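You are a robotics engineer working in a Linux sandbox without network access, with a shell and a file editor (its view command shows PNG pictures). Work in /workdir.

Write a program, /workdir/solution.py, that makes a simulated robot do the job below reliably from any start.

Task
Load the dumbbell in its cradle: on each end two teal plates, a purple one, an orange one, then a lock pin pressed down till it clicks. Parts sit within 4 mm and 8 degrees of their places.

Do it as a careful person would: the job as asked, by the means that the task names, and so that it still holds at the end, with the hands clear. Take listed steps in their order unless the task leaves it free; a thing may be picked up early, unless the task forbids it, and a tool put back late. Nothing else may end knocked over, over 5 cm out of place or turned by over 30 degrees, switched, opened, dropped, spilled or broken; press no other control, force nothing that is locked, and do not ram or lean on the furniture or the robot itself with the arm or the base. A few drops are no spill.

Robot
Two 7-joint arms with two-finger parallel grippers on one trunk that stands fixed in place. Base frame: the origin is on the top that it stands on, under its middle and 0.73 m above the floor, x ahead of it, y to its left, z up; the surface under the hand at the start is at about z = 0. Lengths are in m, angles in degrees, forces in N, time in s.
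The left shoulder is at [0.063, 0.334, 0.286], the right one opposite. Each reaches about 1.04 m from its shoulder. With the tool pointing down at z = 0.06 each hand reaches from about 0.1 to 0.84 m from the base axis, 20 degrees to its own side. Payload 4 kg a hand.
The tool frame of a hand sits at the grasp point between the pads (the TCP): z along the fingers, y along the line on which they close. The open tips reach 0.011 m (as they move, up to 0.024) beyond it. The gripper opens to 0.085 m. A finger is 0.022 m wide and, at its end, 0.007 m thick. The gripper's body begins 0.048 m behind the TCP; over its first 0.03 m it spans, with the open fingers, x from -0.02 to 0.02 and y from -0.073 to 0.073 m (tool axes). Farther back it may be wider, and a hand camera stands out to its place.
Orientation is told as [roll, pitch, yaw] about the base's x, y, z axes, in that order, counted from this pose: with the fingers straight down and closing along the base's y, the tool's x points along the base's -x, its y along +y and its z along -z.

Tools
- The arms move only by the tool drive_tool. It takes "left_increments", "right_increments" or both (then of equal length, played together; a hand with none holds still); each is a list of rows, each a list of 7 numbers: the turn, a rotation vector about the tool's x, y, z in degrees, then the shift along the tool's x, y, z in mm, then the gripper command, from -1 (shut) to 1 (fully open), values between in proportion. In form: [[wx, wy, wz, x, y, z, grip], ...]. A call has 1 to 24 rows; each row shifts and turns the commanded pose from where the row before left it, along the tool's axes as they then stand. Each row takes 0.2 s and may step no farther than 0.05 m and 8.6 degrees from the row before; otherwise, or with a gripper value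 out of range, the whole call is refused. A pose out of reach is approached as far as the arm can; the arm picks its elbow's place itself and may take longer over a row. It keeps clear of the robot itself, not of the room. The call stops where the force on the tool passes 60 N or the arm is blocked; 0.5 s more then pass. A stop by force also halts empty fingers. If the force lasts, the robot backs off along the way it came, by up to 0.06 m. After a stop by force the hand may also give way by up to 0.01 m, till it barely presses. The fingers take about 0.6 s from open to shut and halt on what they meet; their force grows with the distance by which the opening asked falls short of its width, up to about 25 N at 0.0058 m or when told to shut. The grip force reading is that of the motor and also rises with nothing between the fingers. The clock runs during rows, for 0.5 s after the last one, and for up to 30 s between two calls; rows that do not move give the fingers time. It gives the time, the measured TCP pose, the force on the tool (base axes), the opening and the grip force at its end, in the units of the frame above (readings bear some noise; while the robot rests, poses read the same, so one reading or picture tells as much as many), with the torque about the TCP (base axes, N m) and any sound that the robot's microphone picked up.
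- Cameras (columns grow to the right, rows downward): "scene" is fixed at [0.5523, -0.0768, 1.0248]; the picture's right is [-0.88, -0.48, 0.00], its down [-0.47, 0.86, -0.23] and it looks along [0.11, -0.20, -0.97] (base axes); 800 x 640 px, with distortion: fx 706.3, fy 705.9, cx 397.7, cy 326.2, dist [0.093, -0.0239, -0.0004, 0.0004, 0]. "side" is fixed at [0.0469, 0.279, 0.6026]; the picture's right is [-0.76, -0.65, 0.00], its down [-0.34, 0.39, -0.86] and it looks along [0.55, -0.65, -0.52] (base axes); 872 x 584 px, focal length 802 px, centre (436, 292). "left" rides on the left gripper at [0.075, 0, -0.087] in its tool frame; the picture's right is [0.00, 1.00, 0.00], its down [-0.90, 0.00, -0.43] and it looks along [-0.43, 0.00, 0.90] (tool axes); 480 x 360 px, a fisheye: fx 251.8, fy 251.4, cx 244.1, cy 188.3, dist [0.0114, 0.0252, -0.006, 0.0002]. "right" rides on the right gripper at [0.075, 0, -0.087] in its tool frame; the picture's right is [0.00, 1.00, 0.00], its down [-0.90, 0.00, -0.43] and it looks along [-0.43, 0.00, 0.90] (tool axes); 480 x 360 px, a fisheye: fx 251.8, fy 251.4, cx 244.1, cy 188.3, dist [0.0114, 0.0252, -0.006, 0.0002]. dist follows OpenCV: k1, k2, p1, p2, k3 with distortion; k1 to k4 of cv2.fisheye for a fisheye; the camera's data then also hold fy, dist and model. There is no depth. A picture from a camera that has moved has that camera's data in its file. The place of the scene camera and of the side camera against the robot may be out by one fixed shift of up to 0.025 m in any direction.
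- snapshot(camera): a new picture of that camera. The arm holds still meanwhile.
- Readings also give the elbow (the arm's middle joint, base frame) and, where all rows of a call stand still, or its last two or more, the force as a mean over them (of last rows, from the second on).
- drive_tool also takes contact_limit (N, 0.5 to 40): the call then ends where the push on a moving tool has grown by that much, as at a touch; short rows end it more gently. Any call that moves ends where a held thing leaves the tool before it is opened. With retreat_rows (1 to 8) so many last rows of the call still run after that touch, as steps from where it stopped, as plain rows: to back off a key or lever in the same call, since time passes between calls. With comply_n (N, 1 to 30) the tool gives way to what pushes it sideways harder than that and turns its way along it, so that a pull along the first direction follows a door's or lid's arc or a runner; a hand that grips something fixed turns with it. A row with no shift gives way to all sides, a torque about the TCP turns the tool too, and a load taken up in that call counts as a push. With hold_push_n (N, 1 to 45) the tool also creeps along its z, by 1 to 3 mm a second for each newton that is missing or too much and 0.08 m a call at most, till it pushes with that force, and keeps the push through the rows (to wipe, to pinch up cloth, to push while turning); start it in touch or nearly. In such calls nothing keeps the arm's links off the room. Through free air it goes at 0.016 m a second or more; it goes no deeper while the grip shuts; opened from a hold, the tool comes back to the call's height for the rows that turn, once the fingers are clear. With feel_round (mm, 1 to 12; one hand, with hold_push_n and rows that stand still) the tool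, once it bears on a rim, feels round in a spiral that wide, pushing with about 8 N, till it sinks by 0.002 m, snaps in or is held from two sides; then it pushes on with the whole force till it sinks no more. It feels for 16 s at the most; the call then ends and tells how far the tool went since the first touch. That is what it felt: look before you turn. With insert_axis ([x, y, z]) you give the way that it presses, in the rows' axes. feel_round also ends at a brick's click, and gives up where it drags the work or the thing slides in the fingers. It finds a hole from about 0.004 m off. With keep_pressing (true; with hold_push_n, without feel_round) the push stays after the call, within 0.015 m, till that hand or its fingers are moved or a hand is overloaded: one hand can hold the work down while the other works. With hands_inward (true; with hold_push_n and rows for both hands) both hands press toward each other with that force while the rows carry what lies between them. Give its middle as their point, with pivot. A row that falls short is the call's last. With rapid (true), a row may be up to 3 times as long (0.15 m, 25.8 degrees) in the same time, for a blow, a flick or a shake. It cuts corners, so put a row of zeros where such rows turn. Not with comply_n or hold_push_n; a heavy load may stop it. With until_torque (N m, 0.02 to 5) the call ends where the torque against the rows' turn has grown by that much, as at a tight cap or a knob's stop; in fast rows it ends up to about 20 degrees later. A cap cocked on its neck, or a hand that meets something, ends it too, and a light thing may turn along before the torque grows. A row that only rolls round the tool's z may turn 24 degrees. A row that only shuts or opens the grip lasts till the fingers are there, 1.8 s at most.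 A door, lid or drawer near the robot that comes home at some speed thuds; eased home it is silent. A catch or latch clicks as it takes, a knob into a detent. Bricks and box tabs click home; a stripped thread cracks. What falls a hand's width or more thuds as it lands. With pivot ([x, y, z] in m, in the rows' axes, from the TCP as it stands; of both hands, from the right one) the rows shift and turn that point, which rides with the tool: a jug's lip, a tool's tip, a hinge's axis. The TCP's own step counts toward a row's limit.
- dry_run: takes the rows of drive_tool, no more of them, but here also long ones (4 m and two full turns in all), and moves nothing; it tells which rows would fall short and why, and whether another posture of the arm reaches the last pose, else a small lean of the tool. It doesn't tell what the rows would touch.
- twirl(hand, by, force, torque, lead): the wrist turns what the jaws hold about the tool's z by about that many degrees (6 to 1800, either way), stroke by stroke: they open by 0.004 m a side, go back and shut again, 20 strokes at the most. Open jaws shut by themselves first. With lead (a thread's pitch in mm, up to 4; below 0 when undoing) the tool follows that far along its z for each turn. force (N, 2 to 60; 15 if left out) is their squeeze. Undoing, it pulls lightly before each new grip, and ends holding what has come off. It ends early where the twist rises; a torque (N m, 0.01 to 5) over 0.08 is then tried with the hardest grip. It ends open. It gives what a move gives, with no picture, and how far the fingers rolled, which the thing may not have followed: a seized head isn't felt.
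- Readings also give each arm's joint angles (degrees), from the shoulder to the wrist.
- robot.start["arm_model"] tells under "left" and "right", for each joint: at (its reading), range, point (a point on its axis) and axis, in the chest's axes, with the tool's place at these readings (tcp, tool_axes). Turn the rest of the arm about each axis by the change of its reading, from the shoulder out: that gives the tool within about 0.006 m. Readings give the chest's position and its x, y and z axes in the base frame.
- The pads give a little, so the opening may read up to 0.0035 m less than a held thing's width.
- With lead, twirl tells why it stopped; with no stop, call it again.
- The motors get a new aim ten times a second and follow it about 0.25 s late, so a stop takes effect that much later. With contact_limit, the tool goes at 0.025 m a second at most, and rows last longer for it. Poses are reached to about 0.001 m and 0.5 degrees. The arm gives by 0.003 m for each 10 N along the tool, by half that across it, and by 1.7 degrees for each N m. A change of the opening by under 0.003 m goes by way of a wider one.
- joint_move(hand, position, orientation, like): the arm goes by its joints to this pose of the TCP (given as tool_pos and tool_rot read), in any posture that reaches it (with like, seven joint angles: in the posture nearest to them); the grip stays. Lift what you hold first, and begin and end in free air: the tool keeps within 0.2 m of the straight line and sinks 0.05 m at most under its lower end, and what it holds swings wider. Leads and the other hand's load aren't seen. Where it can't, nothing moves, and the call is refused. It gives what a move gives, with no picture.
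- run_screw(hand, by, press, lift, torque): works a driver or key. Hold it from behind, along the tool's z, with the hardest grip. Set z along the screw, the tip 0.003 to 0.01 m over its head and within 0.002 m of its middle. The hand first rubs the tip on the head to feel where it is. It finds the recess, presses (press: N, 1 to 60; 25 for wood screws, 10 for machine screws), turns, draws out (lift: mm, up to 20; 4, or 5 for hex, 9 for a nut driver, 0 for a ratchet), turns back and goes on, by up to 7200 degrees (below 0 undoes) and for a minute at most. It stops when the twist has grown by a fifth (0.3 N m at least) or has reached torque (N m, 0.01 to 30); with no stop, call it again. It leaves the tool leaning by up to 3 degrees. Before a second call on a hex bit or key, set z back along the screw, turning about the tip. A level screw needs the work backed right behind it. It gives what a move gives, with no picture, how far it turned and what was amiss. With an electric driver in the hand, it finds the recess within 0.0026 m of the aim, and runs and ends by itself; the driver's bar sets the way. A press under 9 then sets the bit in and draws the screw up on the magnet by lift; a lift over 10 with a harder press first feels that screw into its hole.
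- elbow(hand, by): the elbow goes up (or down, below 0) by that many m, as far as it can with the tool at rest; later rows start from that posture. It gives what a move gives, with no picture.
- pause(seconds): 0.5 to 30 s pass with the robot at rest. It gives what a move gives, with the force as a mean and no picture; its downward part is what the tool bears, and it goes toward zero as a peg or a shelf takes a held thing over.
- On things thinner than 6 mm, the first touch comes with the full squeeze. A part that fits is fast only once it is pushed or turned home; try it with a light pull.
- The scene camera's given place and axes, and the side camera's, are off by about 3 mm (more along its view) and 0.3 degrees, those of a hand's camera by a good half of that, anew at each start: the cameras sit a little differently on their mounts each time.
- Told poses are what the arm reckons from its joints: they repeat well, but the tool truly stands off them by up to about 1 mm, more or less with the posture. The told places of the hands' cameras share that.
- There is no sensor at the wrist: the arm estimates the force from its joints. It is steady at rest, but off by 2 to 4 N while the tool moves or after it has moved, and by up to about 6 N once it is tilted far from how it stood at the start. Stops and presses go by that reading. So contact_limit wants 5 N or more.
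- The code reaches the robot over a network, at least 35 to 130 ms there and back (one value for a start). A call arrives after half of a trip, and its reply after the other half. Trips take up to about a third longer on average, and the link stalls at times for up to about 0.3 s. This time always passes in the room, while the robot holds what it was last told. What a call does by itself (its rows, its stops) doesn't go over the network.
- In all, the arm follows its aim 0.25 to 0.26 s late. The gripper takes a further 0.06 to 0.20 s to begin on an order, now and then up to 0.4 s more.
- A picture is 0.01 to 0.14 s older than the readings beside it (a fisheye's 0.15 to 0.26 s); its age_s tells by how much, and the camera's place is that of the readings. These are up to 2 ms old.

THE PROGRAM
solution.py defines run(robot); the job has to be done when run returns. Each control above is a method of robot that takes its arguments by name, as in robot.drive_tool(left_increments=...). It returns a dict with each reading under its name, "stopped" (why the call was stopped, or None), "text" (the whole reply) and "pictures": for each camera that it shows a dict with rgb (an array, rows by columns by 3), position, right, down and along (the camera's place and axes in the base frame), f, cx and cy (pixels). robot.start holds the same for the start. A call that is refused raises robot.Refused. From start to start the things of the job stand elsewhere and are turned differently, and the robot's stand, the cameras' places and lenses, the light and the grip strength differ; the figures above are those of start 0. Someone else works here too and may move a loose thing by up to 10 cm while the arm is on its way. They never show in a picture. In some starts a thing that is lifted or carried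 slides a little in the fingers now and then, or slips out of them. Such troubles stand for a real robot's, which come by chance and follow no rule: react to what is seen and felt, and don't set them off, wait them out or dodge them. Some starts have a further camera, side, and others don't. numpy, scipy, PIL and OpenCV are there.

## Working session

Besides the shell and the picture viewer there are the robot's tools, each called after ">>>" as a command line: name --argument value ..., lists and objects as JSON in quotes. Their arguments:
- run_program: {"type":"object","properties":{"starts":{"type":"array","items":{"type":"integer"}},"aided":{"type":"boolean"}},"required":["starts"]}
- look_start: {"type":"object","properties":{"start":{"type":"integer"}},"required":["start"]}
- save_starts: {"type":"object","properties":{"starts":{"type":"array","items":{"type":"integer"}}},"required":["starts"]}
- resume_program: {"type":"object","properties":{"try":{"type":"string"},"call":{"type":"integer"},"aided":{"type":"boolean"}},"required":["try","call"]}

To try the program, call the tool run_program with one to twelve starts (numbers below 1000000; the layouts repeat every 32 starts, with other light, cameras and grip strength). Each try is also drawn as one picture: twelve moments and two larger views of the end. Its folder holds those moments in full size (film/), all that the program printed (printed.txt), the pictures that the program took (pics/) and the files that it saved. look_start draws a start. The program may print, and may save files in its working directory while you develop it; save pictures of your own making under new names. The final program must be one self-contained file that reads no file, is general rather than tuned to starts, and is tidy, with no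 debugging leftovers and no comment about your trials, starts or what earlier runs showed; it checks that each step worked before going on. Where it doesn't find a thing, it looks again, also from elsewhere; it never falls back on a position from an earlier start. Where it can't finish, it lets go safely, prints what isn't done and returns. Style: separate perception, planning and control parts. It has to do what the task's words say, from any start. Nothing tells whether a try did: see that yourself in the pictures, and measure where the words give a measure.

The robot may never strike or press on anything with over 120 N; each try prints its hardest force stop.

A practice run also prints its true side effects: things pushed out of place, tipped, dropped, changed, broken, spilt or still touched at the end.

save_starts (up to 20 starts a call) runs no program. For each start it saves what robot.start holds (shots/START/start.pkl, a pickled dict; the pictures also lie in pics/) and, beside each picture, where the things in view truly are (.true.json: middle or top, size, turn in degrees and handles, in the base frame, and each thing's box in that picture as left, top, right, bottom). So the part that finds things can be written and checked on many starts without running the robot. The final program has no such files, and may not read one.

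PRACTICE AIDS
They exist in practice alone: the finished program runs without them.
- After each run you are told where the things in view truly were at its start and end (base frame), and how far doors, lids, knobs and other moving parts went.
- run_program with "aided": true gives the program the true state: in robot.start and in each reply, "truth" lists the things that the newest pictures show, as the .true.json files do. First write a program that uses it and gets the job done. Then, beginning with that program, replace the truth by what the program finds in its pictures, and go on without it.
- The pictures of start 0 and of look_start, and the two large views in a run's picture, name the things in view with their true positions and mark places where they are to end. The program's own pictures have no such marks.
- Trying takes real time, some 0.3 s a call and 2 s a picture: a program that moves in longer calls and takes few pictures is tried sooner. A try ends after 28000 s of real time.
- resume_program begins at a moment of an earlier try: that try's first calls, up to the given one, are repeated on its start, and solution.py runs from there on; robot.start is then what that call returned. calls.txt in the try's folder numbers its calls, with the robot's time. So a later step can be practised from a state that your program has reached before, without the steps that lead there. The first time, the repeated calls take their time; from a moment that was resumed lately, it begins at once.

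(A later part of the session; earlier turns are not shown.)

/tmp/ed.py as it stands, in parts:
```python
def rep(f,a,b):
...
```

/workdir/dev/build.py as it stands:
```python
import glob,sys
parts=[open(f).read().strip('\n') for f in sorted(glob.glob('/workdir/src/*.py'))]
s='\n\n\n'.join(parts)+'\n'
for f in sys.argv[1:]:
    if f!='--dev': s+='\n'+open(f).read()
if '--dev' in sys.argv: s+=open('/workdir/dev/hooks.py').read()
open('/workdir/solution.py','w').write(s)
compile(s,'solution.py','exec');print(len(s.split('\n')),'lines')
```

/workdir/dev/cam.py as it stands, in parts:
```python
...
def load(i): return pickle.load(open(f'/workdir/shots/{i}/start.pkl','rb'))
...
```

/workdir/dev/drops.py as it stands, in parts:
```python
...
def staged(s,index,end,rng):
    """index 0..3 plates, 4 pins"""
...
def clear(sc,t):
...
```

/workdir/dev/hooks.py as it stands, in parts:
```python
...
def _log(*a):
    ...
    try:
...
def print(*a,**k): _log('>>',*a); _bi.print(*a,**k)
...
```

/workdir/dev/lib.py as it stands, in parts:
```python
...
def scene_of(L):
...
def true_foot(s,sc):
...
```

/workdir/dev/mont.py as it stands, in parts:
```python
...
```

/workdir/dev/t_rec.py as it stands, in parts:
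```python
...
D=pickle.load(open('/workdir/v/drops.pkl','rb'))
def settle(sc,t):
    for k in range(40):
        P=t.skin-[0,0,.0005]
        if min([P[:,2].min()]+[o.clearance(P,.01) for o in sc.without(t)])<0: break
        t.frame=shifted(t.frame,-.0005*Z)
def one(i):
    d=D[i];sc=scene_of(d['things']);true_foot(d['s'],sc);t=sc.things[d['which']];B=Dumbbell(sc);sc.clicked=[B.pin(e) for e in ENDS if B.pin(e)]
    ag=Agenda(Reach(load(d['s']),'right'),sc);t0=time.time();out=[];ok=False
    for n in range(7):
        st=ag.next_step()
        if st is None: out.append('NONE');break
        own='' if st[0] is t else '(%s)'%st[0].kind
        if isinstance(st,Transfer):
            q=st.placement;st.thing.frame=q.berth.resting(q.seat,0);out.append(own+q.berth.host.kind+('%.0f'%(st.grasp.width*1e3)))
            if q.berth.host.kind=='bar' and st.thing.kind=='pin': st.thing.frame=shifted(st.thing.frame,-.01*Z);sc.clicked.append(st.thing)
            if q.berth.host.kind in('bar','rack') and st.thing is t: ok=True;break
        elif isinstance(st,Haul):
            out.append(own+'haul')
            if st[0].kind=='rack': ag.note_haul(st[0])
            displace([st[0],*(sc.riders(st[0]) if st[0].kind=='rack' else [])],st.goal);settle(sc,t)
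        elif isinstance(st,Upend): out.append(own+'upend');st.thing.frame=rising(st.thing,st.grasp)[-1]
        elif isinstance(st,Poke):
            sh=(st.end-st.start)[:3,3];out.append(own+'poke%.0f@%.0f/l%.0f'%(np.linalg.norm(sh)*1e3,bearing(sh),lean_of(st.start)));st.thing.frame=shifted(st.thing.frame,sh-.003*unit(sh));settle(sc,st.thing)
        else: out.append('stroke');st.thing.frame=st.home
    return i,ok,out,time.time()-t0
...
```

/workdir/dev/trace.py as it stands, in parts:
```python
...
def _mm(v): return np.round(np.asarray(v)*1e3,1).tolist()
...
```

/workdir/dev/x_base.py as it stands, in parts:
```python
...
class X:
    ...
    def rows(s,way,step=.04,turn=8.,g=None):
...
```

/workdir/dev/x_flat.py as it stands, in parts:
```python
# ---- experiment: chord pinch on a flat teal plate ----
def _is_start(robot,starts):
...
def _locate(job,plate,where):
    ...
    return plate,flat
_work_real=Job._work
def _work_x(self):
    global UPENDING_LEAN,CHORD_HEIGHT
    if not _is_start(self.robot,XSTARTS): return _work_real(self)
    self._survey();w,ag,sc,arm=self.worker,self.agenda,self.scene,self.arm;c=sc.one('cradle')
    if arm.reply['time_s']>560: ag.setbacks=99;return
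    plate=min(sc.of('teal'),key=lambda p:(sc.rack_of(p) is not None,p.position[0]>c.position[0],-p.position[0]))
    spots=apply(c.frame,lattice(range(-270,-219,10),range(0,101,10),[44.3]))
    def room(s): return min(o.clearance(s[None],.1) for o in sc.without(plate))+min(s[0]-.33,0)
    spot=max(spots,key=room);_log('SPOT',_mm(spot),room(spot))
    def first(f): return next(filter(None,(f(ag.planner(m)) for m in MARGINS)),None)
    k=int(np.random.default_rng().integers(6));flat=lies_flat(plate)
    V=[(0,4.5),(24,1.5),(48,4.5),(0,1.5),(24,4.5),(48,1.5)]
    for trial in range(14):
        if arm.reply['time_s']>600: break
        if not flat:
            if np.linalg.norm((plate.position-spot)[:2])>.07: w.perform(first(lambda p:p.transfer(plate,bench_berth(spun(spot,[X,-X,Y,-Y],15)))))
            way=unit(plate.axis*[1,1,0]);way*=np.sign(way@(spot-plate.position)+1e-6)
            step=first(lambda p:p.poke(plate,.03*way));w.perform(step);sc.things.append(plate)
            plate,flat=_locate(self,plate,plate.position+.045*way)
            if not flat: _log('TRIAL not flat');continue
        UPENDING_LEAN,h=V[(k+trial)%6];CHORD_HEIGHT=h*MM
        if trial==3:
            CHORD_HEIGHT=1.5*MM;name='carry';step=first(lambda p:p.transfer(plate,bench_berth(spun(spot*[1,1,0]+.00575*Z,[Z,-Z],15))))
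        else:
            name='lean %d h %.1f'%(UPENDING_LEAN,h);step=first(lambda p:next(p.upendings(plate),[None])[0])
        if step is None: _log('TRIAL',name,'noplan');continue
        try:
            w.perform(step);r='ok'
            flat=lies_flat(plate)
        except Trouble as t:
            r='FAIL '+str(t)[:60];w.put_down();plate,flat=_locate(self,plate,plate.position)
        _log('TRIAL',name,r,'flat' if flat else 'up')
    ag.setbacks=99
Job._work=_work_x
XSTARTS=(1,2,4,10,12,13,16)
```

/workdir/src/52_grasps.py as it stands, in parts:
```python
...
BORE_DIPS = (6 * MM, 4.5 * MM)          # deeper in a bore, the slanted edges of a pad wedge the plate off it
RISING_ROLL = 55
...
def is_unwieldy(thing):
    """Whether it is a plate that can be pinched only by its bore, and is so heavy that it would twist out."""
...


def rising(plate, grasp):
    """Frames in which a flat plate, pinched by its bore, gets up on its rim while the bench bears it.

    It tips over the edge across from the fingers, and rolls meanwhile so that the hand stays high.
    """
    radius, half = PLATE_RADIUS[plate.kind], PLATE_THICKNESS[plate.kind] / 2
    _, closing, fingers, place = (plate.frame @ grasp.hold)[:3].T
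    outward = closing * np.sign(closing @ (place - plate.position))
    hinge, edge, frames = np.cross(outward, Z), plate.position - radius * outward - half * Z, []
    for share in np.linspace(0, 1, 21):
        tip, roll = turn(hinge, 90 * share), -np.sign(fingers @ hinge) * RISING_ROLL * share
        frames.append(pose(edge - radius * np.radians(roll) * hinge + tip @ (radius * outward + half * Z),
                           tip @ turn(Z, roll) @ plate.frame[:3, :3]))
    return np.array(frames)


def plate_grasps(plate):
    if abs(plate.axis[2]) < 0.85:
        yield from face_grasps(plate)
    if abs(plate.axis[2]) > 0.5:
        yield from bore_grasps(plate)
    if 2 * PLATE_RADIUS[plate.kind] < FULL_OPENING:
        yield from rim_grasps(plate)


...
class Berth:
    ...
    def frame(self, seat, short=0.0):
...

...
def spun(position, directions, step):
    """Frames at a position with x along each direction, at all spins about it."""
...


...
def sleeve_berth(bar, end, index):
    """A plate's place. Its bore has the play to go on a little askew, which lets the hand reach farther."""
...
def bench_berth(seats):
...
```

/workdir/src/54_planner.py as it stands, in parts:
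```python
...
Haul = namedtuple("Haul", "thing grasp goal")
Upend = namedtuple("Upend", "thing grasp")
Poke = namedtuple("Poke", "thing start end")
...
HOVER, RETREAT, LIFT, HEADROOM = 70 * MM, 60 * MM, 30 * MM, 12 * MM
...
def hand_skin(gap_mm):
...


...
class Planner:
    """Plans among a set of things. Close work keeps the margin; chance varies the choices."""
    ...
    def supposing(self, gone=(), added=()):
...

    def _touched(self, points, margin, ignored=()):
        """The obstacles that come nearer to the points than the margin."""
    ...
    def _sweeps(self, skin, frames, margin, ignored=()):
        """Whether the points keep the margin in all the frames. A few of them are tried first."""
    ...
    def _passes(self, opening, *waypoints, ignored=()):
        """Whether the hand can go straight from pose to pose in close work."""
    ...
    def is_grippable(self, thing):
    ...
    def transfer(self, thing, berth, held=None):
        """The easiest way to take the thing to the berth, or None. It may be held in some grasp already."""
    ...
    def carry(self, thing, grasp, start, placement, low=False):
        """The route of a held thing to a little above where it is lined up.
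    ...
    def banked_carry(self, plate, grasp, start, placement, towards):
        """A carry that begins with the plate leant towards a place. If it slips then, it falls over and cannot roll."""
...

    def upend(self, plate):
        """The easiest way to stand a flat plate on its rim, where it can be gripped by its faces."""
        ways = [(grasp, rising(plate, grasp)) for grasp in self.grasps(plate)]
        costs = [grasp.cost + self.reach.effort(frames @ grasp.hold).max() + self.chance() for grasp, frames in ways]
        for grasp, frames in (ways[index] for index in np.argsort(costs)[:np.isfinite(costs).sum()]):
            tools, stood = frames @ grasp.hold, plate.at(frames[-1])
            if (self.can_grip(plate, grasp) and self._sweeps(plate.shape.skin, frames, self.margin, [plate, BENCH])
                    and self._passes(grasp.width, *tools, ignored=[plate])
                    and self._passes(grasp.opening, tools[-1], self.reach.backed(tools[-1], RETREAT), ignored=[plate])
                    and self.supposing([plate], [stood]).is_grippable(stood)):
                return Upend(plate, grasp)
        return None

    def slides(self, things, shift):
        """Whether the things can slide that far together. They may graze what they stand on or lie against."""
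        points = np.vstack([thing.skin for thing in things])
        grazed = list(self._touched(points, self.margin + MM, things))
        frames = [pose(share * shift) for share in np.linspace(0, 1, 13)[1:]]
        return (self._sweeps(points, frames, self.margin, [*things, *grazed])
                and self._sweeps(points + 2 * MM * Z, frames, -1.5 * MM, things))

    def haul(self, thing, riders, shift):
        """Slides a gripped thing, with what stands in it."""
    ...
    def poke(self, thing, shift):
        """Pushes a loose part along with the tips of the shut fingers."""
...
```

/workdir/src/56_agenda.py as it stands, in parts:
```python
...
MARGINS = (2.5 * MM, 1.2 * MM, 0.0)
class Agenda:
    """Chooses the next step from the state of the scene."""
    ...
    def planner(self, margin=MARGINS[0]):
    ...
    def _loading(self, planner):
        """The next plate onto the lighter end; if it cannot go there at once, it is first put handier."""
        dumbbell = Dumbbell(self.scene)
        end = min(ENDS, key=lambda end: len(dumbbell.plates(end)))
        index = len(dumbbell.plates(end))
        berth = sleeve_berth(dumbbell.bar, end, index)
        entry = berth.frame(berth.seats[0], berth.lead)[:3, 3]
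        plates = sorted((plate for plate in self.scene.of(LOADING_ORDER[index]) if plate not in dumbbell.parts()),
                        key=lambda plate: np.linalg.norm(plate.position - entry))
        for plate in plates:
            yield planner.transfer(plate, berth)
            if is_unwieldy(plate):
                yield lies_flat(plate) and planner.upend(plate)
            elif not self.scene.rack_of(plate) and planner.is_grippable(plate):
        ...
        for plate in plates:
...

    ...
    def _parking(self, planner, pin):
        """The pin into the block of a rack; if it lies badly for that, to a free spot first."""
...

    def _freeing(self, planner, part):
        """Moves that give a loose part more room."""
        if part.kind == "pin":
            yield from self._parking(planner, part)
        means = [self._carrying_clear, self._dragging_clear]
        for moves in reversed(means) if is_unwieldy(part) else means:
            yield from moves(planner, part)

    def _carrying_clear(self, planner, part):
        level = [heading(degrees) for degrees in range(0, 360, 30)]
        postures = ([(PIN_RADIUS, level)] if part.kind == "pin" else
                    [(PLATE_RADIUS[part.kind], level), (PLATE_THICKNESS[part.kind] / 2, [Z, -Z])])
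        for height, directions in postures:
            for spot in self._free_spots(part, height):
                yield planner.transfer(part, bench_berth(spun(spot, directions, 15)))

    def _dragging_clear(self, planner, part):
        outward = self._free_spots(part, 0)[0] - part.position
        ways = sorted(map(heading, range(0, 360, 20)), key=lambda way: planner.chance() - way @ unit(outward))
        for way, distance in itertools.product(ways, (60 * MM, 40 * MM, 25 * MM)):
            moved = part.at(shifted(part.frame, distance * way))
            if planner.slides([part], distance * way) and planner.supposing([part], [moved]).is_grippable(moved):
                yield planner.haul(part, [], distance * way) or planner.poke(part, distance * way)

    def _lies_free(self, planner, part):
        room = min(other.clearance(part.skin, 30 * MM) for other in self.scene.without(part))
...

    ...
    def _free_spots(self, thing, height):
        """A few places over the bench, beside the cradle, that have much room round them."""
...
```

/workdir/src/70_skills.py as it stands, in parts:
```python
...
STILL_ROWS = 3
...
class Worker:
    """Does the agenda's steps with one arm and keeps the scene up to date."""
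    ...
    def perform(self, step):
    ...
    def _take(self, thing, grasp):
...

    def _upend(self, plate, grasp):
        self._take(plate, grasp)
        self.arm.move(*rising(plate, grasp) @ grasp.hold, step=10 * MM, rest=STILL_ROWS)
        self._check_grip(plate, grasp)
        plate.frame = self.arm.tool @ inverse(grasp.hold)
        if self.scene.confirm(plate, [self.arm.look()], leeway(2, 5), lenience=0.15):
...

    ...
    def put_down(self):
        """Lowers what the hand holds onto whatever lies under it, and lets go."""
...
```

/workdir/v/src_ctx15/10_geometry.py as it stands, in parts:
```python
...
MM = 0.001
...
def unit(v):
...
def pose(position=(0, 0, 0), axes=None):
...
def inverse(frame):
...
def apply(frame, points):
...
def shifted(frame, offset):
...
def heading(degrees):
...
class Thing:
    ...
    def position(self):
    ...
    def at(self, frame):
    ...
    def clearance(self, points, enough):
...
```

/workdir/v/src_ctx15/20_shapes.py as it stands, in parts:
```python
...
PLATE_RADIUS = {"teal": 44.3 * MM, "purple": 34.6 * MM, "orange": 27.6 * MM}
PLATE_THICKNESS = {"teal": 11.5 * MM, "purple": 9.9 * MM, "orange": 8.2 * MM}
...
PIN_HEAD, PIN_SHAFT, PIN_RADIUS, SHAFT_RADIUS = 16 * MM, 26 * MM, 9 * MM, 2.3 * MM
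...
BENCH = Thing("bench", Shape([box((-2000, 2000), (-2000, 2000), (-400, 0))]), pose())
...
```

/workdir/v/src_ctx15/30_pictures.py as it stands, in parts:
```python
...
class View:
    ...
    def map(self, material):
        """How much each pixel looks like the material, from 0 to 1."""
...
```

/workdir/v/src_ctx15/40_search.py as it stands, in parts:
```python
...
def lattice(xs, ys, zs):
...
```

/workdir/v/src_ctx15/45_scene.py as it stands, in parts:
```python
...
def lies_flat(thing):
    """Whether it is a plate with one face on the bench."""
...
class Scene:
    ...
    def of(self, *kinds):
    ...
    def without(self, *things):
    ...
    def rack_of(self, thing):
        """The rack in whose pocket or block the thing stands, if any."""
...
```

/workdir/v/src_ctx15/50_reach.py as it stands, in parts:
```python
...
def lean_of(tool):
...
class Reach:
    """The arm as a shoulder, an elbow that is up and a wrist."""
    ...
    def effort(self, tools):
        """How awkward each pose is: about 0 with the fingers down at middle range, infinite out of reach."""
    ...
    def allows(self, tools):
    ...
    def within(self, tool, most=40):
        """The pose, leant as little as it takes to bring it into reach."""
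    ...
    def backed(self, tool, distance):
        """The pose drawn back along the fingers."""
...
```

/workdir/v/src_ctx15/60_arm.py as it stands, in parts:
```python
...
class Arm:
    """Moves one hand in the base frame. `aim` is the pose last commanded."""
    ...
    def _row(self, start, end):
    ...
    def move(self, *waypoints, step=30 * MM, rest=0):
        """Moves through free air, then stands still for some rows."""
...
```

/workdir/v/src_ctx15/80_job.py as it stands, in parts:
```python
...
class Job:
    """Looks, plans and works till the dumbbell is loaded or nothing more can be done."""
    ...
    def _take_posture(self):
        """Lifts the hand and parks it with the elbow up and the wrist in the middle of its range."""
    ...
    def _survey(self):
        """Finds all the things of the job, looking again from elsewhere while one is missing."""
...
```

```bash
cd /workdir && export OMP_NUM_THREADS=1 OPENBLAS_NUM_THREADS=1 && cat > dev/t_up.py <<'E'
exec(open('/workdir/dev/lib.py').read())
import collections,time
D=pickle.load(open('/workdir/v/drops.pkl','rb'))
def one(i):
    d=D[i];sc=scene_of(d['things']);true_foot(d['s'],sc);plate=sc.things[d['which']]
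    ag=Agenda(Reach(load(d['s']),'right'),sc);self=ag.planner(0.0012);C=collections.Counter();t0=time.time()
    for grasp in self.grasps(plate):
        frames=rising(plate,grasp);tools=frames@grasp.hold;stood=plate.at(frames[-1])
        if not self.reach.allows(tools): k='reach'
        elif not self.can_grip(plate,grasp): k='grip'
        elif not self._sweeps(plate.shape.skin,frames,self.margin,[plate,BENCH]): k='plate'
        elif not self._passes(grasp.width,*tools,ignored=[plate]):
            k='hand:'+next(o.kind for t in tools for o in self._touched(apply(t,hand_skin(round(grasp.width/MM))),self.margin+.002,[plate]))
        elif not self._passes(grasp.opening,tools[-1],self.reach.backed(tools[-1],RETREAT),ignored=[plate]): k='retreat'
        elif C['ok']<3 and not self.supposing([plate],[stood]).is_grippable(stood): k='after'
        else: k='ok'
        C[k]+=1
    c=sc.one('cradle')
    print(i,((plate.position-c.position)*1e3).round(),c.position.round(2),dict(C),'%.1fs'%(time.time()-t0),flush=True)
from multiprocessing import Pool
with Pool(2) as P: P.map(one,[int(a) for a in sys.argv[1:]],1)
E
time python3 dev/t_up.py 3 59 64 96 113 121 141 150 163 167 171 178 197 206 240 273 274 295
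```

```text
3 [-182.   50.    6.] [ 0.64 -0.51  0.  ] {'reach': 334, 'grip': 50} 0.5s
59 [191.  10.   6.] [ 0.54 -0.42  0.  ] {'reach': 368, 'grip': 13, 'hand:bar': 3} 0.6s
96 [-192.   98.    6.] [ 0.54 -0.42  0.  ] {'reach': 324, 'grip': 51, 'ok': 6, 'plate': 3} 0.8s
64 [236.  -1.   6.] [ 0.64 -0.42  0.  ] {'reach': 368, 'grip': 4, 'hand:backdrop': 6, 'ok': 3, 'hand:orange': 3} 1.1s
113 [-165.   36.    6.] [ 0.54 -0.47  0.  ] {'reach': 320, 'grip': 61, 'hand:rest': 3} 0.5s
121 [-164.   35.    6.] [ 0.54 -0.42  0.  ] {'reach': 324, 'grip': 57, 'hand:bar': 3} 0.5s
150 [153.  73.   6.] [ 0.54 -0.42  0.  ] {'reach': 360, 'grip': 21, 'hand:bar': 3} 0.4s
141 [-197.   38.    6.] [ 0.54 -0.42  0.  ] {'reach': 320, 'grip': 55, 'hand:backdrop': 6, 'ok': 3} 0.7s
163 [-145.   54.    6.] [ 0.54 -0.52  0.  ] {'reach': 324, 'grip': 57, 'hand:rest': 3} 0.4s
167 [171.  17.   6.] [ 0.54 -0.42  0.  ] {'reach': 364, 'grip': 20} 0.4s
178 [-159.  -48.    6.] [ 0.54 -0.42  0.  ] {'reach': 328, 'grip': 53, 'hand:cradle': 1, 'hand:bar': 2} 0.4s
171 [-169.   66.    6.] [ 0.54 -0.47  0.  ] {'reach': 320, 'grip': 55, 'hand:bar': 5, 'hand:rack': 1, 'ok': 2, 'retreat': 1} 0.6s
197 [178. -95.   6.] [ 0.54 -0.42  0.  ] {'reach': 368, 'grip': 10, 'plate': 6} 0.4s
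206 [-196.  109.    6.] [ 0.54 -0.42  0.  ] {'reach': 320, 'grip': 55, 'plate': 3, 'hand:rest': 3, 'ok': 2, 'retreat': 1} 0.7s
240 [-166.  102.    6.] [ 0.54 -0.46  0.  ] {'reach': 320, 'grip': 52, 'hand:bar': 6, 'plate': 3, 'hand:purple': 3} 0.7s
273 [-132.  118.    6.] [ 0.54 -0.42  0.  ] {'reach': 320, 'grip': 64} 0.4s
274 [-157.   50.    6.] [ 0.54 -0.42  0.  ] {'reach': 324, 'grip': 60} 0.4s
295 [-141.   69.    6.] [ 0.52 -0.42  0.  ] {'reach': 320, 'grip': 64} 0.4s
real	0m5.857s
user	0m10.561s
sys	0m0.165s
```

```bash
cd /workdir && export OMP_NUM_THREADS=1 OPENBLAS_NUM_THREADS=1 && python3 - <<'E'
exec(open('/workdir/dev/ed.py').read())
s=open('/workdir/src/52_grasps.py').read()
a=s.index('def rising(');b=s.index('def plate_grasps(')
rep('52_grasps.py',s[a:b],'''def rising(plate, grasp, swing):
    """Frames in which a flat plate, pinched by its bore, gets up on its rim while the bench bears it.

    It tips over the edge across from the fingers, and rolls meanwhile so that the hand stays high.
    It also swings about the upright by the given angle.
    """
    radius, half = PLATE_RADIUS[plate.kind], PLATE_THICKNESS[plate.kind] / 2
    _, closing, fingers, place = (plate.frame @ grasp.hold)[:3].T
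    outward = closing * np.sign(closing @ (place - plate.position))
    hinge, lever = np.cross(outward, Z), radius * outward + half * Z
    roll, shares = -np.sign(fingers @ hinge) * RISING_ROLL, np.linspace(0, 1, 21)
    swings, tips, rolls = (Rotation.from_rotvec(np.outer(shares, whole), degrees=True).as_matrix()
                           for whole in (swing * Z, 90 * hinge, roll * Z))
    track = swings @ hinge * radius * np.radians(roll) * np.diff(shares, prepend=0)[:, None]
    edges = plate.position - lever - track.cumsum(0)
    return np.array([pose(edge + tip @ lever, tip @ rolled @ plate.frame[:3, :3])
                     for edge, tip, rolled in zip(edges, swings @ tips, rolls)])


''')
s=open('/workdir/src/54_planner.py').read()
a=s.index('    def upend(');b=s.index('    def slides(')
rep('54_planner.py',s[a:b],'''    def upend(self, plate):
        """The easiest way to stand a flat plate on its rim, where it can be gripped by its faces."""
        ways = [(grasp, rising(plate, grasp, swing)) for grasp in self.grasps(plate) for swing in (0, -60, 60)
                if lies_flat(plate) and self.can_grip(plate, grasp)]
        costs = [grasp.cost + self.reach.effort(frames @ grasp.hold).max() + self.chance() for grasp, frames in ways]
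        for grasp, frames in (ways[index] for index in np.argsort(costs)[:np.isfinite(costs).sum()]):
            tools, stood = frames @ grasp.hold, plate.at(frames[-1])
            if (self._sweeps(plate.shape.skin, frames, self.margin, [plate, BENCH])
                    and self._passes(grasp.width, *tools, ignored=[plate])
                    and self._passes(grasp.opening, tools[-1], self.reach.backed(tools[-1], RETREAT), ignored=[plate])
                    and self.supposing([plate], [stood]).is_grippable(stood)):
                return Upend(plate, grasp, tools)
        return None

''')
rep('54_planner.py','"thing grasp")','"thing grasp tools")')
rep('70_skills.py','def _upend(self, plate, grasp):','def _upend(self, plate, grasp, tools):')
rep('70_skills.py','''        self._take(plate, grasp)
        self.arm.move(*rising(plate, grasp) @ grasp.hold, step=10 * MM, rest=STILL_ROWS)
''','''        self._take(plate, grasp)
        moved = (plate.frame @ grasp.hold - tools[0])[:3, 3]
        self.arm.move(*pose(moved) @ tools, step=10 * MM, rest=STILL_ROWS)
''')
rep('56_agenda.py','yield lies_flat(plate) and planner.upend(plate)','yield planner.upend(plate)')
s=open('/workdir/src/56_agenda.py').read()
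a=s.index('    def _freeing(');b=s.index('    def _lies_free(')
rep('56_agenda.py',s[a:b],'''    def _freeing(self, planner, part):
        """Moves that give a loose part more room: it is carried clear, or else dragged or pushed out."""
        if part.kind == "pin":
            yield from self._parking(planner, part)
        if is_unwieldy(part):
            yield from self._dragging(planner, part, Planner.upend)
            yield from self._dragging(planner, part, Planner.is_grippable)
        level = [heading(degrees) for degrees in range(0, 360, 30)]
        postures = ([(PIN_RADIUS, level)] if part.kind == "pin" else
                    [(PLATE_RADIUS[part.kind], level), (PLATE_THICKNESS[part.kind] / 2, [Z, -Z])])
        for height, directions in postures:
            for spot in self._free_spots(part, height):
                yield planner.transfer(part, bench_berth(spun(spot, directions, 15)))
        yield from self._dragging(planner, part, Planner.is_grippable)

    def _dragging(self, planner, part, is_handy):
        """Hauls and pokes that take a part to where it passes a test of the planner's."""
        outward = self._free_spots(part, 0)[0] - part.position
        ways = sorted(map(heading, range(0, 360, 20)), key=lambda way: planner.chance() - way @ unit(outward))
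        for way, distance in itertools.product(ways, (60 * MM, 40 * MM, 25 * MM)):
            moved = part.at(shifted(part.frame, distance * way))
            if planner.slides([part], distance * way) and is_handy(planner.supposing([part], [moved]), moved):
                yield planner.haul(part, [], distance * way) or planner.poke(part, distance * way)

''')
E
sed -i "s/st.thing.frame=rising(st.thing,st.grasp)\[-1\]/st.thing.frame=st.tools[-1]@inverse(st.grasp.hold)/" dev/t_rec.py
sed -i 's/^def settle(sc,t):/def settle(sc,t):\n    if is_unwieldy(t):\n        f=t.at(pose(np.r_[t.position[:2],.00575],axes_along(Z)))\n        if min(o.clearance(f.skin,.01) for o in sc.without(t))>0: t.frame=f.frame;return/' dev/t_rec.py
time timeout 400 python3 dev/t_rec.py 3 33 59 64 96 105 113 121 141 150 163 167 171 178 197 206 236 240 265 273 274 295 2>&1 | cut -c1-200
```

```text
3 teal flat [-182, 50, 6] 0 OK upend bar12 [2s]
33 teal lean76 [-95, 70, 19] -9 OK haul (teal)bar12 (teal)bar12 (teal)bar12 upend bar12 [24s]
59 teal flat [191, 10, 6] 0 OK haul upend bar12 [19s]
64 teal flat [236, -1, 6] 0 OK upend bar12 [2s]
96 teal flat [-192, 98, 6] 0 OK upend bar12 [1s]
105 teal lean84 [102, 136, 13] 136 OK (teal)bar12 (rack)haul (teal)bar12 haul upend bar12 [26s]
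113 teal flat [-165, 36, 6] 0 OK (teal)bar12 (teal)bar12 (rack)haul (teal)bar12 haul upend bar12 [14s]
121 teal flat [-164, 35, 6] 0 OK (rack)haul (teal)bar12 haul upend bar12 [15s]
141 teal flat [-197, 38, 6] 0 OK upend bar12 [1s]
150 teal flat [153, 73, 6] 0 OK upend bar12 [10s]
163 teal flat [-145, 54, 6] 0 OK (teal)bar12 (teal)bar12 (teal)bar12 haul upend bar12 [13s]
167 teal flat [171, 17, 6] 0 OK poke28@80/l0 poke28@-60/l30 poke63@-40/l0 upend bar12 [41s]
171 teal flat [-169, 66, 6] 0 OK (teal)bar12 upend bar12 [6s]
178 teal flat [-159, -48, 6] 0 OK (teal)bar12 (teal)bar12 (rack)haul (teal)bar12 poke63@140/l0 upend bar12 [14s]
197 teal flat [178, -95, 6] 0 OK haul haul upend bar12 [40s]
206 teal flat [-196, 109, 6] 0 OK (rack)haul (teal)bar12 upend bar12 [8s]
236 teal lean74 [-147, 120, 20] 8 OK (teal)bar12 (teal)bar12 (teal)bar12 haul upend bar12 [13s]
240 teal flat [-166, 102, 6] 0 OK upend bar12 [1s]
265 teal lean82 [123, 71, 15] -142 OK (teal)bar12 (teal)bar12 haul upend bar12 [13s]
273 teal flat [-132, 118, 6] 0 OK (rack)haul (teal)bar12 haul upend bar12 [14s]
274 teal flat [-157, 50, 6] 0 OK (teal)bar12 haul upend bar12 [13s]
295 teal flat [-141, 69, 6] 0 OK (rack)haul (teal)bar12 poke63@-140/l0 upend bar12 [21s]
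{'flat': 18, 'lean': 4} fail {'flat': 0, 'lean': 0} time 311
[('haul upend bar', 10), ('upend bar', 8), ('poke upend bar', 2), ('poke poke poke upend bar', 1), ('haul haul upend bar', 1)]
real	2m42.195s
user	4m45.737s
sys	0m3.948s
```

```bash
cd /workdir && export OMP_NUM_THREADS=1 OPENBLAS_NUM_THREADS=1 && for d in runs/020_* runs/026_* runs/022_start139 runs/022_start138 runs/022_start150; do echo -n "$(basename $d):$(grep -o "gap [0-9.]* [0-9.]*" $d/log.txt | awk '$2>9&&$2<13&&$3>m{m=$3}END{print m}') "; done; echo; cat > dev/t_bank.py <<'E'
exec(open('/workdir/dev/lib.py').read())
import time
src=open('/workdir/dev/drops.py').read().split("def clear(")[0].split('\n',2)[2];exec(src)
def one(s):
    out=[]
    for index in (2,3):
        for end in (-1,1):
            sc,t,goal=staged(s,index,end,np.random.default_rng(0));true_foot(s,sc);reach=Reach(load(s),'right');ag=Agenda(reach,sc)
            st=next(filter(None,(ag.planner(m).transfer(t,sleeve_berth(sc.one('bar'),end,index)) for m in MARGINS)),None)
            if not st: out.append('-');continue
            tool=reach.within(shifted(t.frame@st.grasp.stance,LIFT*Z));t.frame=tool@inverse(st.grasp.hold);t0=time.time()
            c=sc.one('cradle').position;r=ag.planner().banked_carry(t,st.grasp,tool,st.placement,c);r0=ag.planner().carry(t,st.grasp,tool,st.placement,low=True)
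            if not r: out.append('NONE');continue
            f=r[0]@inverse(st.grasp.hold);ax=f[:3,0]*np.sign(f[2,0]);top=-ax*[1,1,0]
            out.append('%s l%.0f h%+.0f %.0fs'%('in' if top@(c-t.position)>0 else 'OUT',lean_of(r[0]),(max(x[2,3] for x in r)-max(x[2,3] for x in r0))*1e3,time.time()-t0))
    print(s,' | '.join(out),flush=True)
from multiprocessing import Pool
with Pool(2) as P: P.map(one,range(32),1)
E
time python3 dev/t_bank.py
```

```text
020_start1:22.2 020_start10:34.3 020_start12:40.1 020_start13:29.2 020_start15:22.3 020_start16:28.4 020_start19:33.3 020_start2:35.5 020_start24:33.2 020_start26:26.1 020_start4:41.2 020_start6:22.2 026_start256:22.4 026_start257:43.5 026_start258:44.6 026_start259:39.4 026_start260:35.3 026_start261:42.5 026_start262:29.4 026_start263:34.5 026_start264:26.3 026_start265:27.4 026_start266:38.4 026_start267:22.6 022_start139:41.4 022_start138:42.4 022_start150:38.9 
1 in l38 h-3 1s | in l25 h-3 0s | in l46 h+0 0s | in l25 h+0 0s
0 in l27 h-1 1s | in l25 h-3 0s | in l38 h+0 0s | in l31 h+0 0s
2 in l27 h-2 0s | in l25 h-3 0s | in l38 h+0 0s | in l27 h+0 0s
3 in l32 h-3 0s | in l25 h-3 0s | in l46 h+0 1s | in l30 h+0 0s
4 in l32 h-1 0s | in l25 h-3 0s | in l38 h+0 1s | in l32 h+0 0s
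5 in l32 h-3 0s | in l25 h-3 0s | in l46 h+0 0s | in l27 h+0 0s
6 in l27 h-2 0s | in l25 h-3 0s | in l46 h+0 1s | in l25 h+0 0s
7 in l32 h+5 0s | in l27 h-2 0s | in l54 h+0 0s | in l31 h+0 0s
8 in l25 h-3 0s | in l32 h-1 0s | in l25 h+0 0s | in l36 h+0 0s
9 in l32 h-1 0s | in l25 h-3 0s | in l38 h+0 0s | in l25 h+0 0s
10 in l25 h-3 0s | in l25 h-3 0s | in l32 h+0 0s | in l31 h+0 0s
11 in l27 h-2 0s | in l27 h-2 0s | in l32 h+0 0s | in l31 h+0 0s
12 in l32 h-1 1s | in l27 h-2 0s | in l38 h+0 1s | in l31 h+0 0s
13 in l27 h-2 0s | in l27 h-2 0s | in l38 h+0 0s | in l36 h+0 0s
14 in l32 h-1 0s | in l25 h-3 0s | in l38 h+0 0s | in l32 h+0 0s
15 in l25 h-3 0s | in l25 h-3 0s | in l27 h+0 0s | in l30 h+0 0s
16 in l32 h-3 1s | in l27 h-2 0s | in l46 h+0 0s | in l31 h+0 0s
17 in l27 h-2 0s | in l27 h-2 0s | in l38 h+0 0s | in l31 h+0 0s
18 in l25 h-3 0s | in l25 h-3 0s | in l46 h+0 0s | in l32 h+0 0s
19 in l25 h-3 0s | in l25 h-3 0s | in l32 h+0 0s | in l27 h+0 0s
21 in l27 h-2 0s | in l25 h-3 0s | in l38 h+0 0s | in l27 h+0 0s
20 in l32 h-1 0s | in l25 h-3 0s | in l46 h+0 0s | in l25 h+0 0s
22 in l27 h-2 0s | in l25 h-3 0s | in l38 h+0 0s | in l27 h+0 0s
23 in l32 h-3 0s | in l25 h-3 0s | in l46 h+0 1s | in l32 h+0 0s
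24 in l32 h-3 1s | in l25 h-3 0s | in l38 h+0 0s | in l31 h+0 0s
25 in l27 h-2 0s | in l27 h-2 0s | in l38 h+0 0s | in l31 h+0 0s
26 in l27 h-2 0s | in l25 h-3 0s | in l32 h+0 0s | in l25 h+0 0s
27 in l27 h-2 0s | in l25 h-3 0s | in l46 h+0 1s | in l25 h+0 0s
28 in l25 h-3 0s | in l30 h-3 0s | in l38 h+0 0s | NONE
29 in l32 h-3 1s | in l25 h-3 0s | in l38 h+0 0s | in l27 h+0 0s
30 in l27 h-2 0s | in l27 h-2 0s | in l38 h+0 0s | in l31 h+0 0s
31 in l25 h-3 0s | in l25 h-4 0s | in l32 h+0 0s | in l30 h+0 0s
real	0m24.346s
user	0m45.466s
sys	0m0.531s
```

```bash
cd /workdir && export OMP_NUM_THREADS=1 OPENBLAS_NUM_THREADS=1 && python3 - <<'E'
s=open('/workdir/dev/x_flat.py').read()
a=s.index('_work_real=Job._work')
head=s[:a].replace('chord pinch on','upending')
body='''_work_real=Job._work
_X={'plate':None}
def _work_x(self):
    global BORE_DIPS
    if not _is_start(self.robot,XSTARTS): return _work_real(self)
    self._survey();w,ag,sc,arm=self.worker,self.agenda,self.scene,self.arm;c=sc.one('cradle')
    if arm.reply['time_s']>600: ag.setbacks=99;return
    plate=min(sc.of('teal'),key=lambda p:(sc.rack_of(p) is not None,p.position[0]>c.position[0],-p.position[0]))
    spots=apply(c.frame,lattice(range(-270,-219,10),range(0,101,10),[44.3]))
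    def room(s): return min(o.clearance(s[None],.1) for o in sc.without(plate))+min(s[0]-.33,0)
    spot=max(spots,key=room);_log('SPOT',_mm(spot),room(spot))
    def first(f): return next(filter(None,(f(ag.planner(m)) for m in MARGINS)),None)
    k=int(np.random.default_rng().integers(3));flat=lies_flat(plate)
    for trial in range(20):
        if arm.reply['time_s']>620: break
        if arm.cramped: self._take_posture()
        if not flat:
            way=unit(plate.axis*[1,1,0]);way*=np.sign(way@(spot-plate.position)+1e-6)
            step=None if sc.rack_of(plate) or np.linalg.norm((plate.position-spot)[:2])>.09 or not ag.planner().slides([plate],.07*way) else first(lambda p:p.poke(plate,.03*way))
            if step is None:
                w.perform(first(lambda p:p.transfer(plate,bench_berth(spun(spot,[X,-X,Y,-Y],15)))))
                way=unit(plate.axis*[1,1,0]);way*=1 if ag.planner().slides([plate],.07*way) else -1
                step=first(lambda p:p.poke(plate,.03*way))
            w.perform(step);sc.things.append(plate)
            plate,flat=_locate(self,plate,plate.position+.045*way)
            if not flat: _log('TRIAL not flat');continue
        dip=(3.5,4.75,6)[(k+trial)%3];BORE_DIPS=(dip*MM,);name='dip %.1f'%dip
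        step=first(lambda p:p.upend(plate))
        if step is None:
            name+=' drag';step=first(lambda p:next(filter(None,ag._freeing(p,plate)),None))
        if step is None: _log('TRIAL',name,'noplan');break
        try:
            w.perform(step);r='ok'
            flat=False
            if not isinstance(step,Upend): plate,flat=_locate(self,plate,plate.position)
        except Trouble as t:
            r='FAIL '+str(t)[:90];w.put_down();plate,flat=_locate(self,plate,plate.position)
        _log('TRIAL',name,type(step).__name__,r,'flat' if flat else 'up')
    ag.setbacks=99
Job._work=_work_x
XSTARTS=(1,8,12,13,16,19,6)
# ---- emulated slips of small plates early in a banked carry ----
_DROP={'left':None,'rng':np.random.default_rng(),'n':0}
_del0=Worker._deliver
def _deliver_x(self,thing,grasp,placement,banked=False):
    _DROP['left']=int(_DROP['rng'].choice([3,5,6,7,8,9,10,12])) if banked and _DROP['n']<3 and (thing.kind=='orange' or _DROP['n']<1) else None
    try: return _del0(self,thing,grasp,placement,banked)
    finally: _DROP['left']=None
Worker._deliver=_deliver_x
_d0=Arm._drive
def _drive_x(self,poses,**o):
    if self.reply['time_s']>760: raise RuntimeError('dev time cap')
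    k=_DROP['left']
    if k is None or self.opening>0: return _d0(self,poses,**o)
    if len(poses)<=k:
        _DROP['left']-=len(poses);return _d0(self,poses,**o)
    _DROP['left']=None;_DROP['n']+=1
    batch=[self.aim,*(poses+poses[-1:]*3)[:k+3]];rows=[self._row(a,b) for a,b in zip(batch,batch[1:])]
    for r in rows[k:]: r[6]=2*min(self.gap+.014,.085)/.085-1
    self.reply=self.robot.drive_tool(right_increments=rows,**o);self.aim=self.tool
    _log('>> DROP row',k,np.round(batch[k][:3,3]*1e3).tolist(),'from',np.round(batch[0][:3,3]*1e3).tolist())
    _d0(self,[self.aim]*4)
    return 'emulated slip'
Arm._drive=_drive_x
'''
open('/workdir/dev/x_up.py','w').write(head+body)
E
cat dev/hooks.py | head -80; python3 dev/build.py --dev dev/x_up.py; python3 - <<'E'
import pickle,numpy as np
J=np.array([pickle.load(open('/workdir/shots/%d/start.pkl'%s,'rb'))['right_joint angles'] for s in range(32)])
print([(a,b) for a in range(32) for b in range(a) if np.allclose(J[a],J[b],atol=.3)])
E
for s in 026_start264 017_start8 022_start138 021_start10; do grep -m2 "drive" runs/$s/log.txt | cut -c1-200; done; ls runs/026_start264
```

```text
# ---- dev hooks ----
import pickle as _pk, time as _tm, builtins as _bi, traceback as _tb
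_SHOTS=[]; _LOG=[]; _NOTES=[]
def _log(*a):
    _LOG.append(' '.join(str(x) for x in a))
    try:
        with open('log.txt','a') as f: f.write(_LOG[-1]+'\n')
    except Exception: pass
def print(*a,**k): _log('>>',*a); _bi.print(*a,**k)
class _Spy:
    def __init__(s,r):
        s._r=r; s.start=r.start; s.Refused=r.Refused; s.state=r.start; s.n=0
        if 'arm_model' not in r.start: s.start['arm_model']=_pk.load(open('/workdir/shots/0/start.pkl','rb'))['arm_model']
    def __getattr__(s,name):
        f=getattr(s._r,name)
        def g(**k):
            r=f(**k); s.n+=1
            if name=='snapshot':
                p=dict(r['pictures'][k['camera']]);p['cam']=k['camera'];p['tag']='%d:%d'%(len(_SHOTS),s.n)
                p['state']={a:b for a,b in s.state.items() if a not in('pictures','arm_model')};p['truth']=r.get('truth')
                _SHOTS.append(p); _log('  [%d] shot %d %s'%(s.n,len(_SHOTS)-1,k['camera']))
            elif name!='dry_run':
                s.state=r; h='left' if 'left_increments' in k or k.get('hand')=='left' else 'right'
                o={a:b for a,b in k.items() if 'incr' not in a}
                known=('time_s','left','right','chest')
                extra=[l for l in r['text'].split('\n') if not l.startswith(known)]
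                more={a:b for a,b in r.items() if not a.startswith(known+('stopped','text','pictures','truth'))}
                _log('  [%d] %s'%(s.n,name[:5]),len(k.get(h+'_increments',[])),o or '','t',r['time_s'],np.round(np.array(r[h+'_tool_pos'])*1e3,1).tolist(),r[h+'_tool_rot'],'F',r[h+'_wrist_force'],'gap',round(r[h+'_finger_gap']*1e3,1),r[h+'_finger_force'],'q',[round(q) for q in r[h+'_joint angles']],*extra,more or '')
            return r
        return g
import os as _os
if _os.path.exists('/workdir/dev/trace.py'): exec(open('/workdir/dev/trace.py').read())
_run=run
def run(robot):
    t=_tm.time()
    try: _run(_Spy(robot))
    except Exception:
        _log(_tb.format_exc()); _bi.print(_tb.format_exc()[-500:])
    finally:
        _pk.dump(_SHOTS,open('shots.pkl','wb')); _pk.dump(_NOTES,open('notes.pkl','wb')); print('real %.0f s, cpu %.0f s'%(_tm.time()-t,_tm.process_time()))
2818 lines
[]
  [1] drive 8  t 2.9 [350.6, 349.6, 380.6] [0.3, 0.0, 44.9] F [0.4, 1.5, 0.6] gap 85.2 0.1 q [12, -4, 15, 96, 1, 87, 138] 
  [3] drive 1  t 7.5 [270.4, -360.1, 330.0] [0.3, 0.1, 90.3] F [0.7, -0.9, -0.2] gap 85.2 0.1 q [4, -14, 10, 114, 2, 80, -85] 
  [1] drive 9  t 4.3 [349.5, 349.6, 379.2] [-0.2, -0.3, 0.0] F [-1.3, 0.4, -0.1] gap 85.0 0.0 q [-72, 35, -114, 95, 32, 99, 139] 
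  [2] drive 1  t 5.0 [480.8, -441.5, 330.4] [-0.1, 0.0, -0.1] F [-0.7, 0.2, 0.0] gap 85.0 0.0 q [27, 25, 65, 83, -23, 86, -143] 
  [1] drive 9  t 3.2 [350.6, 349.8, 379.6] [-0.1, -0.1, 44.7] F [-0.4, 0.0, -2.2] gap 85.1 0.1 q [16, -4, 18, 97, 1, 87, 138] 
  [3] drive 1  t 7.5 [270.3, -359.8, 330.0] [0.0, -0.1, 89.9] F [1.5, -0.7, -0.8] gap 85.1 0.1 q [6, -14, 11, 114, 2, 80, -86] 
  [1] drive 9  t 3.2 [350.4, 349.5, 380.2] [0.2, 0.0, 45.1] F [0.8, -0.1, 1.1] gap 85.1 0.0 q [16, -4, 18, 96, 1, 87, 137] 
  [2] drive 3  t 4.4 [445.9, -441.1, 330.3] [0.1, -0.1, -0.1] F [-0.6, 1.3, -1.2] gap 85.1 0.1 q [29, 18, 62, 89, -16, 82, -146] 
calls.txt
film
film.png
log.txt
notes.pkl
pics
printed.txt
shots.pkl
solution.py
```

```bash
cd /workdir && sed -i 's/^XSTARTS=.*/XSTARTS=(1,26,12,13,16,19,6)/' dev/x_up.py && python3 dev/build.py --dev dev/x_up.py && python3 -c "
import solution"
```

```text
2818 lines
```

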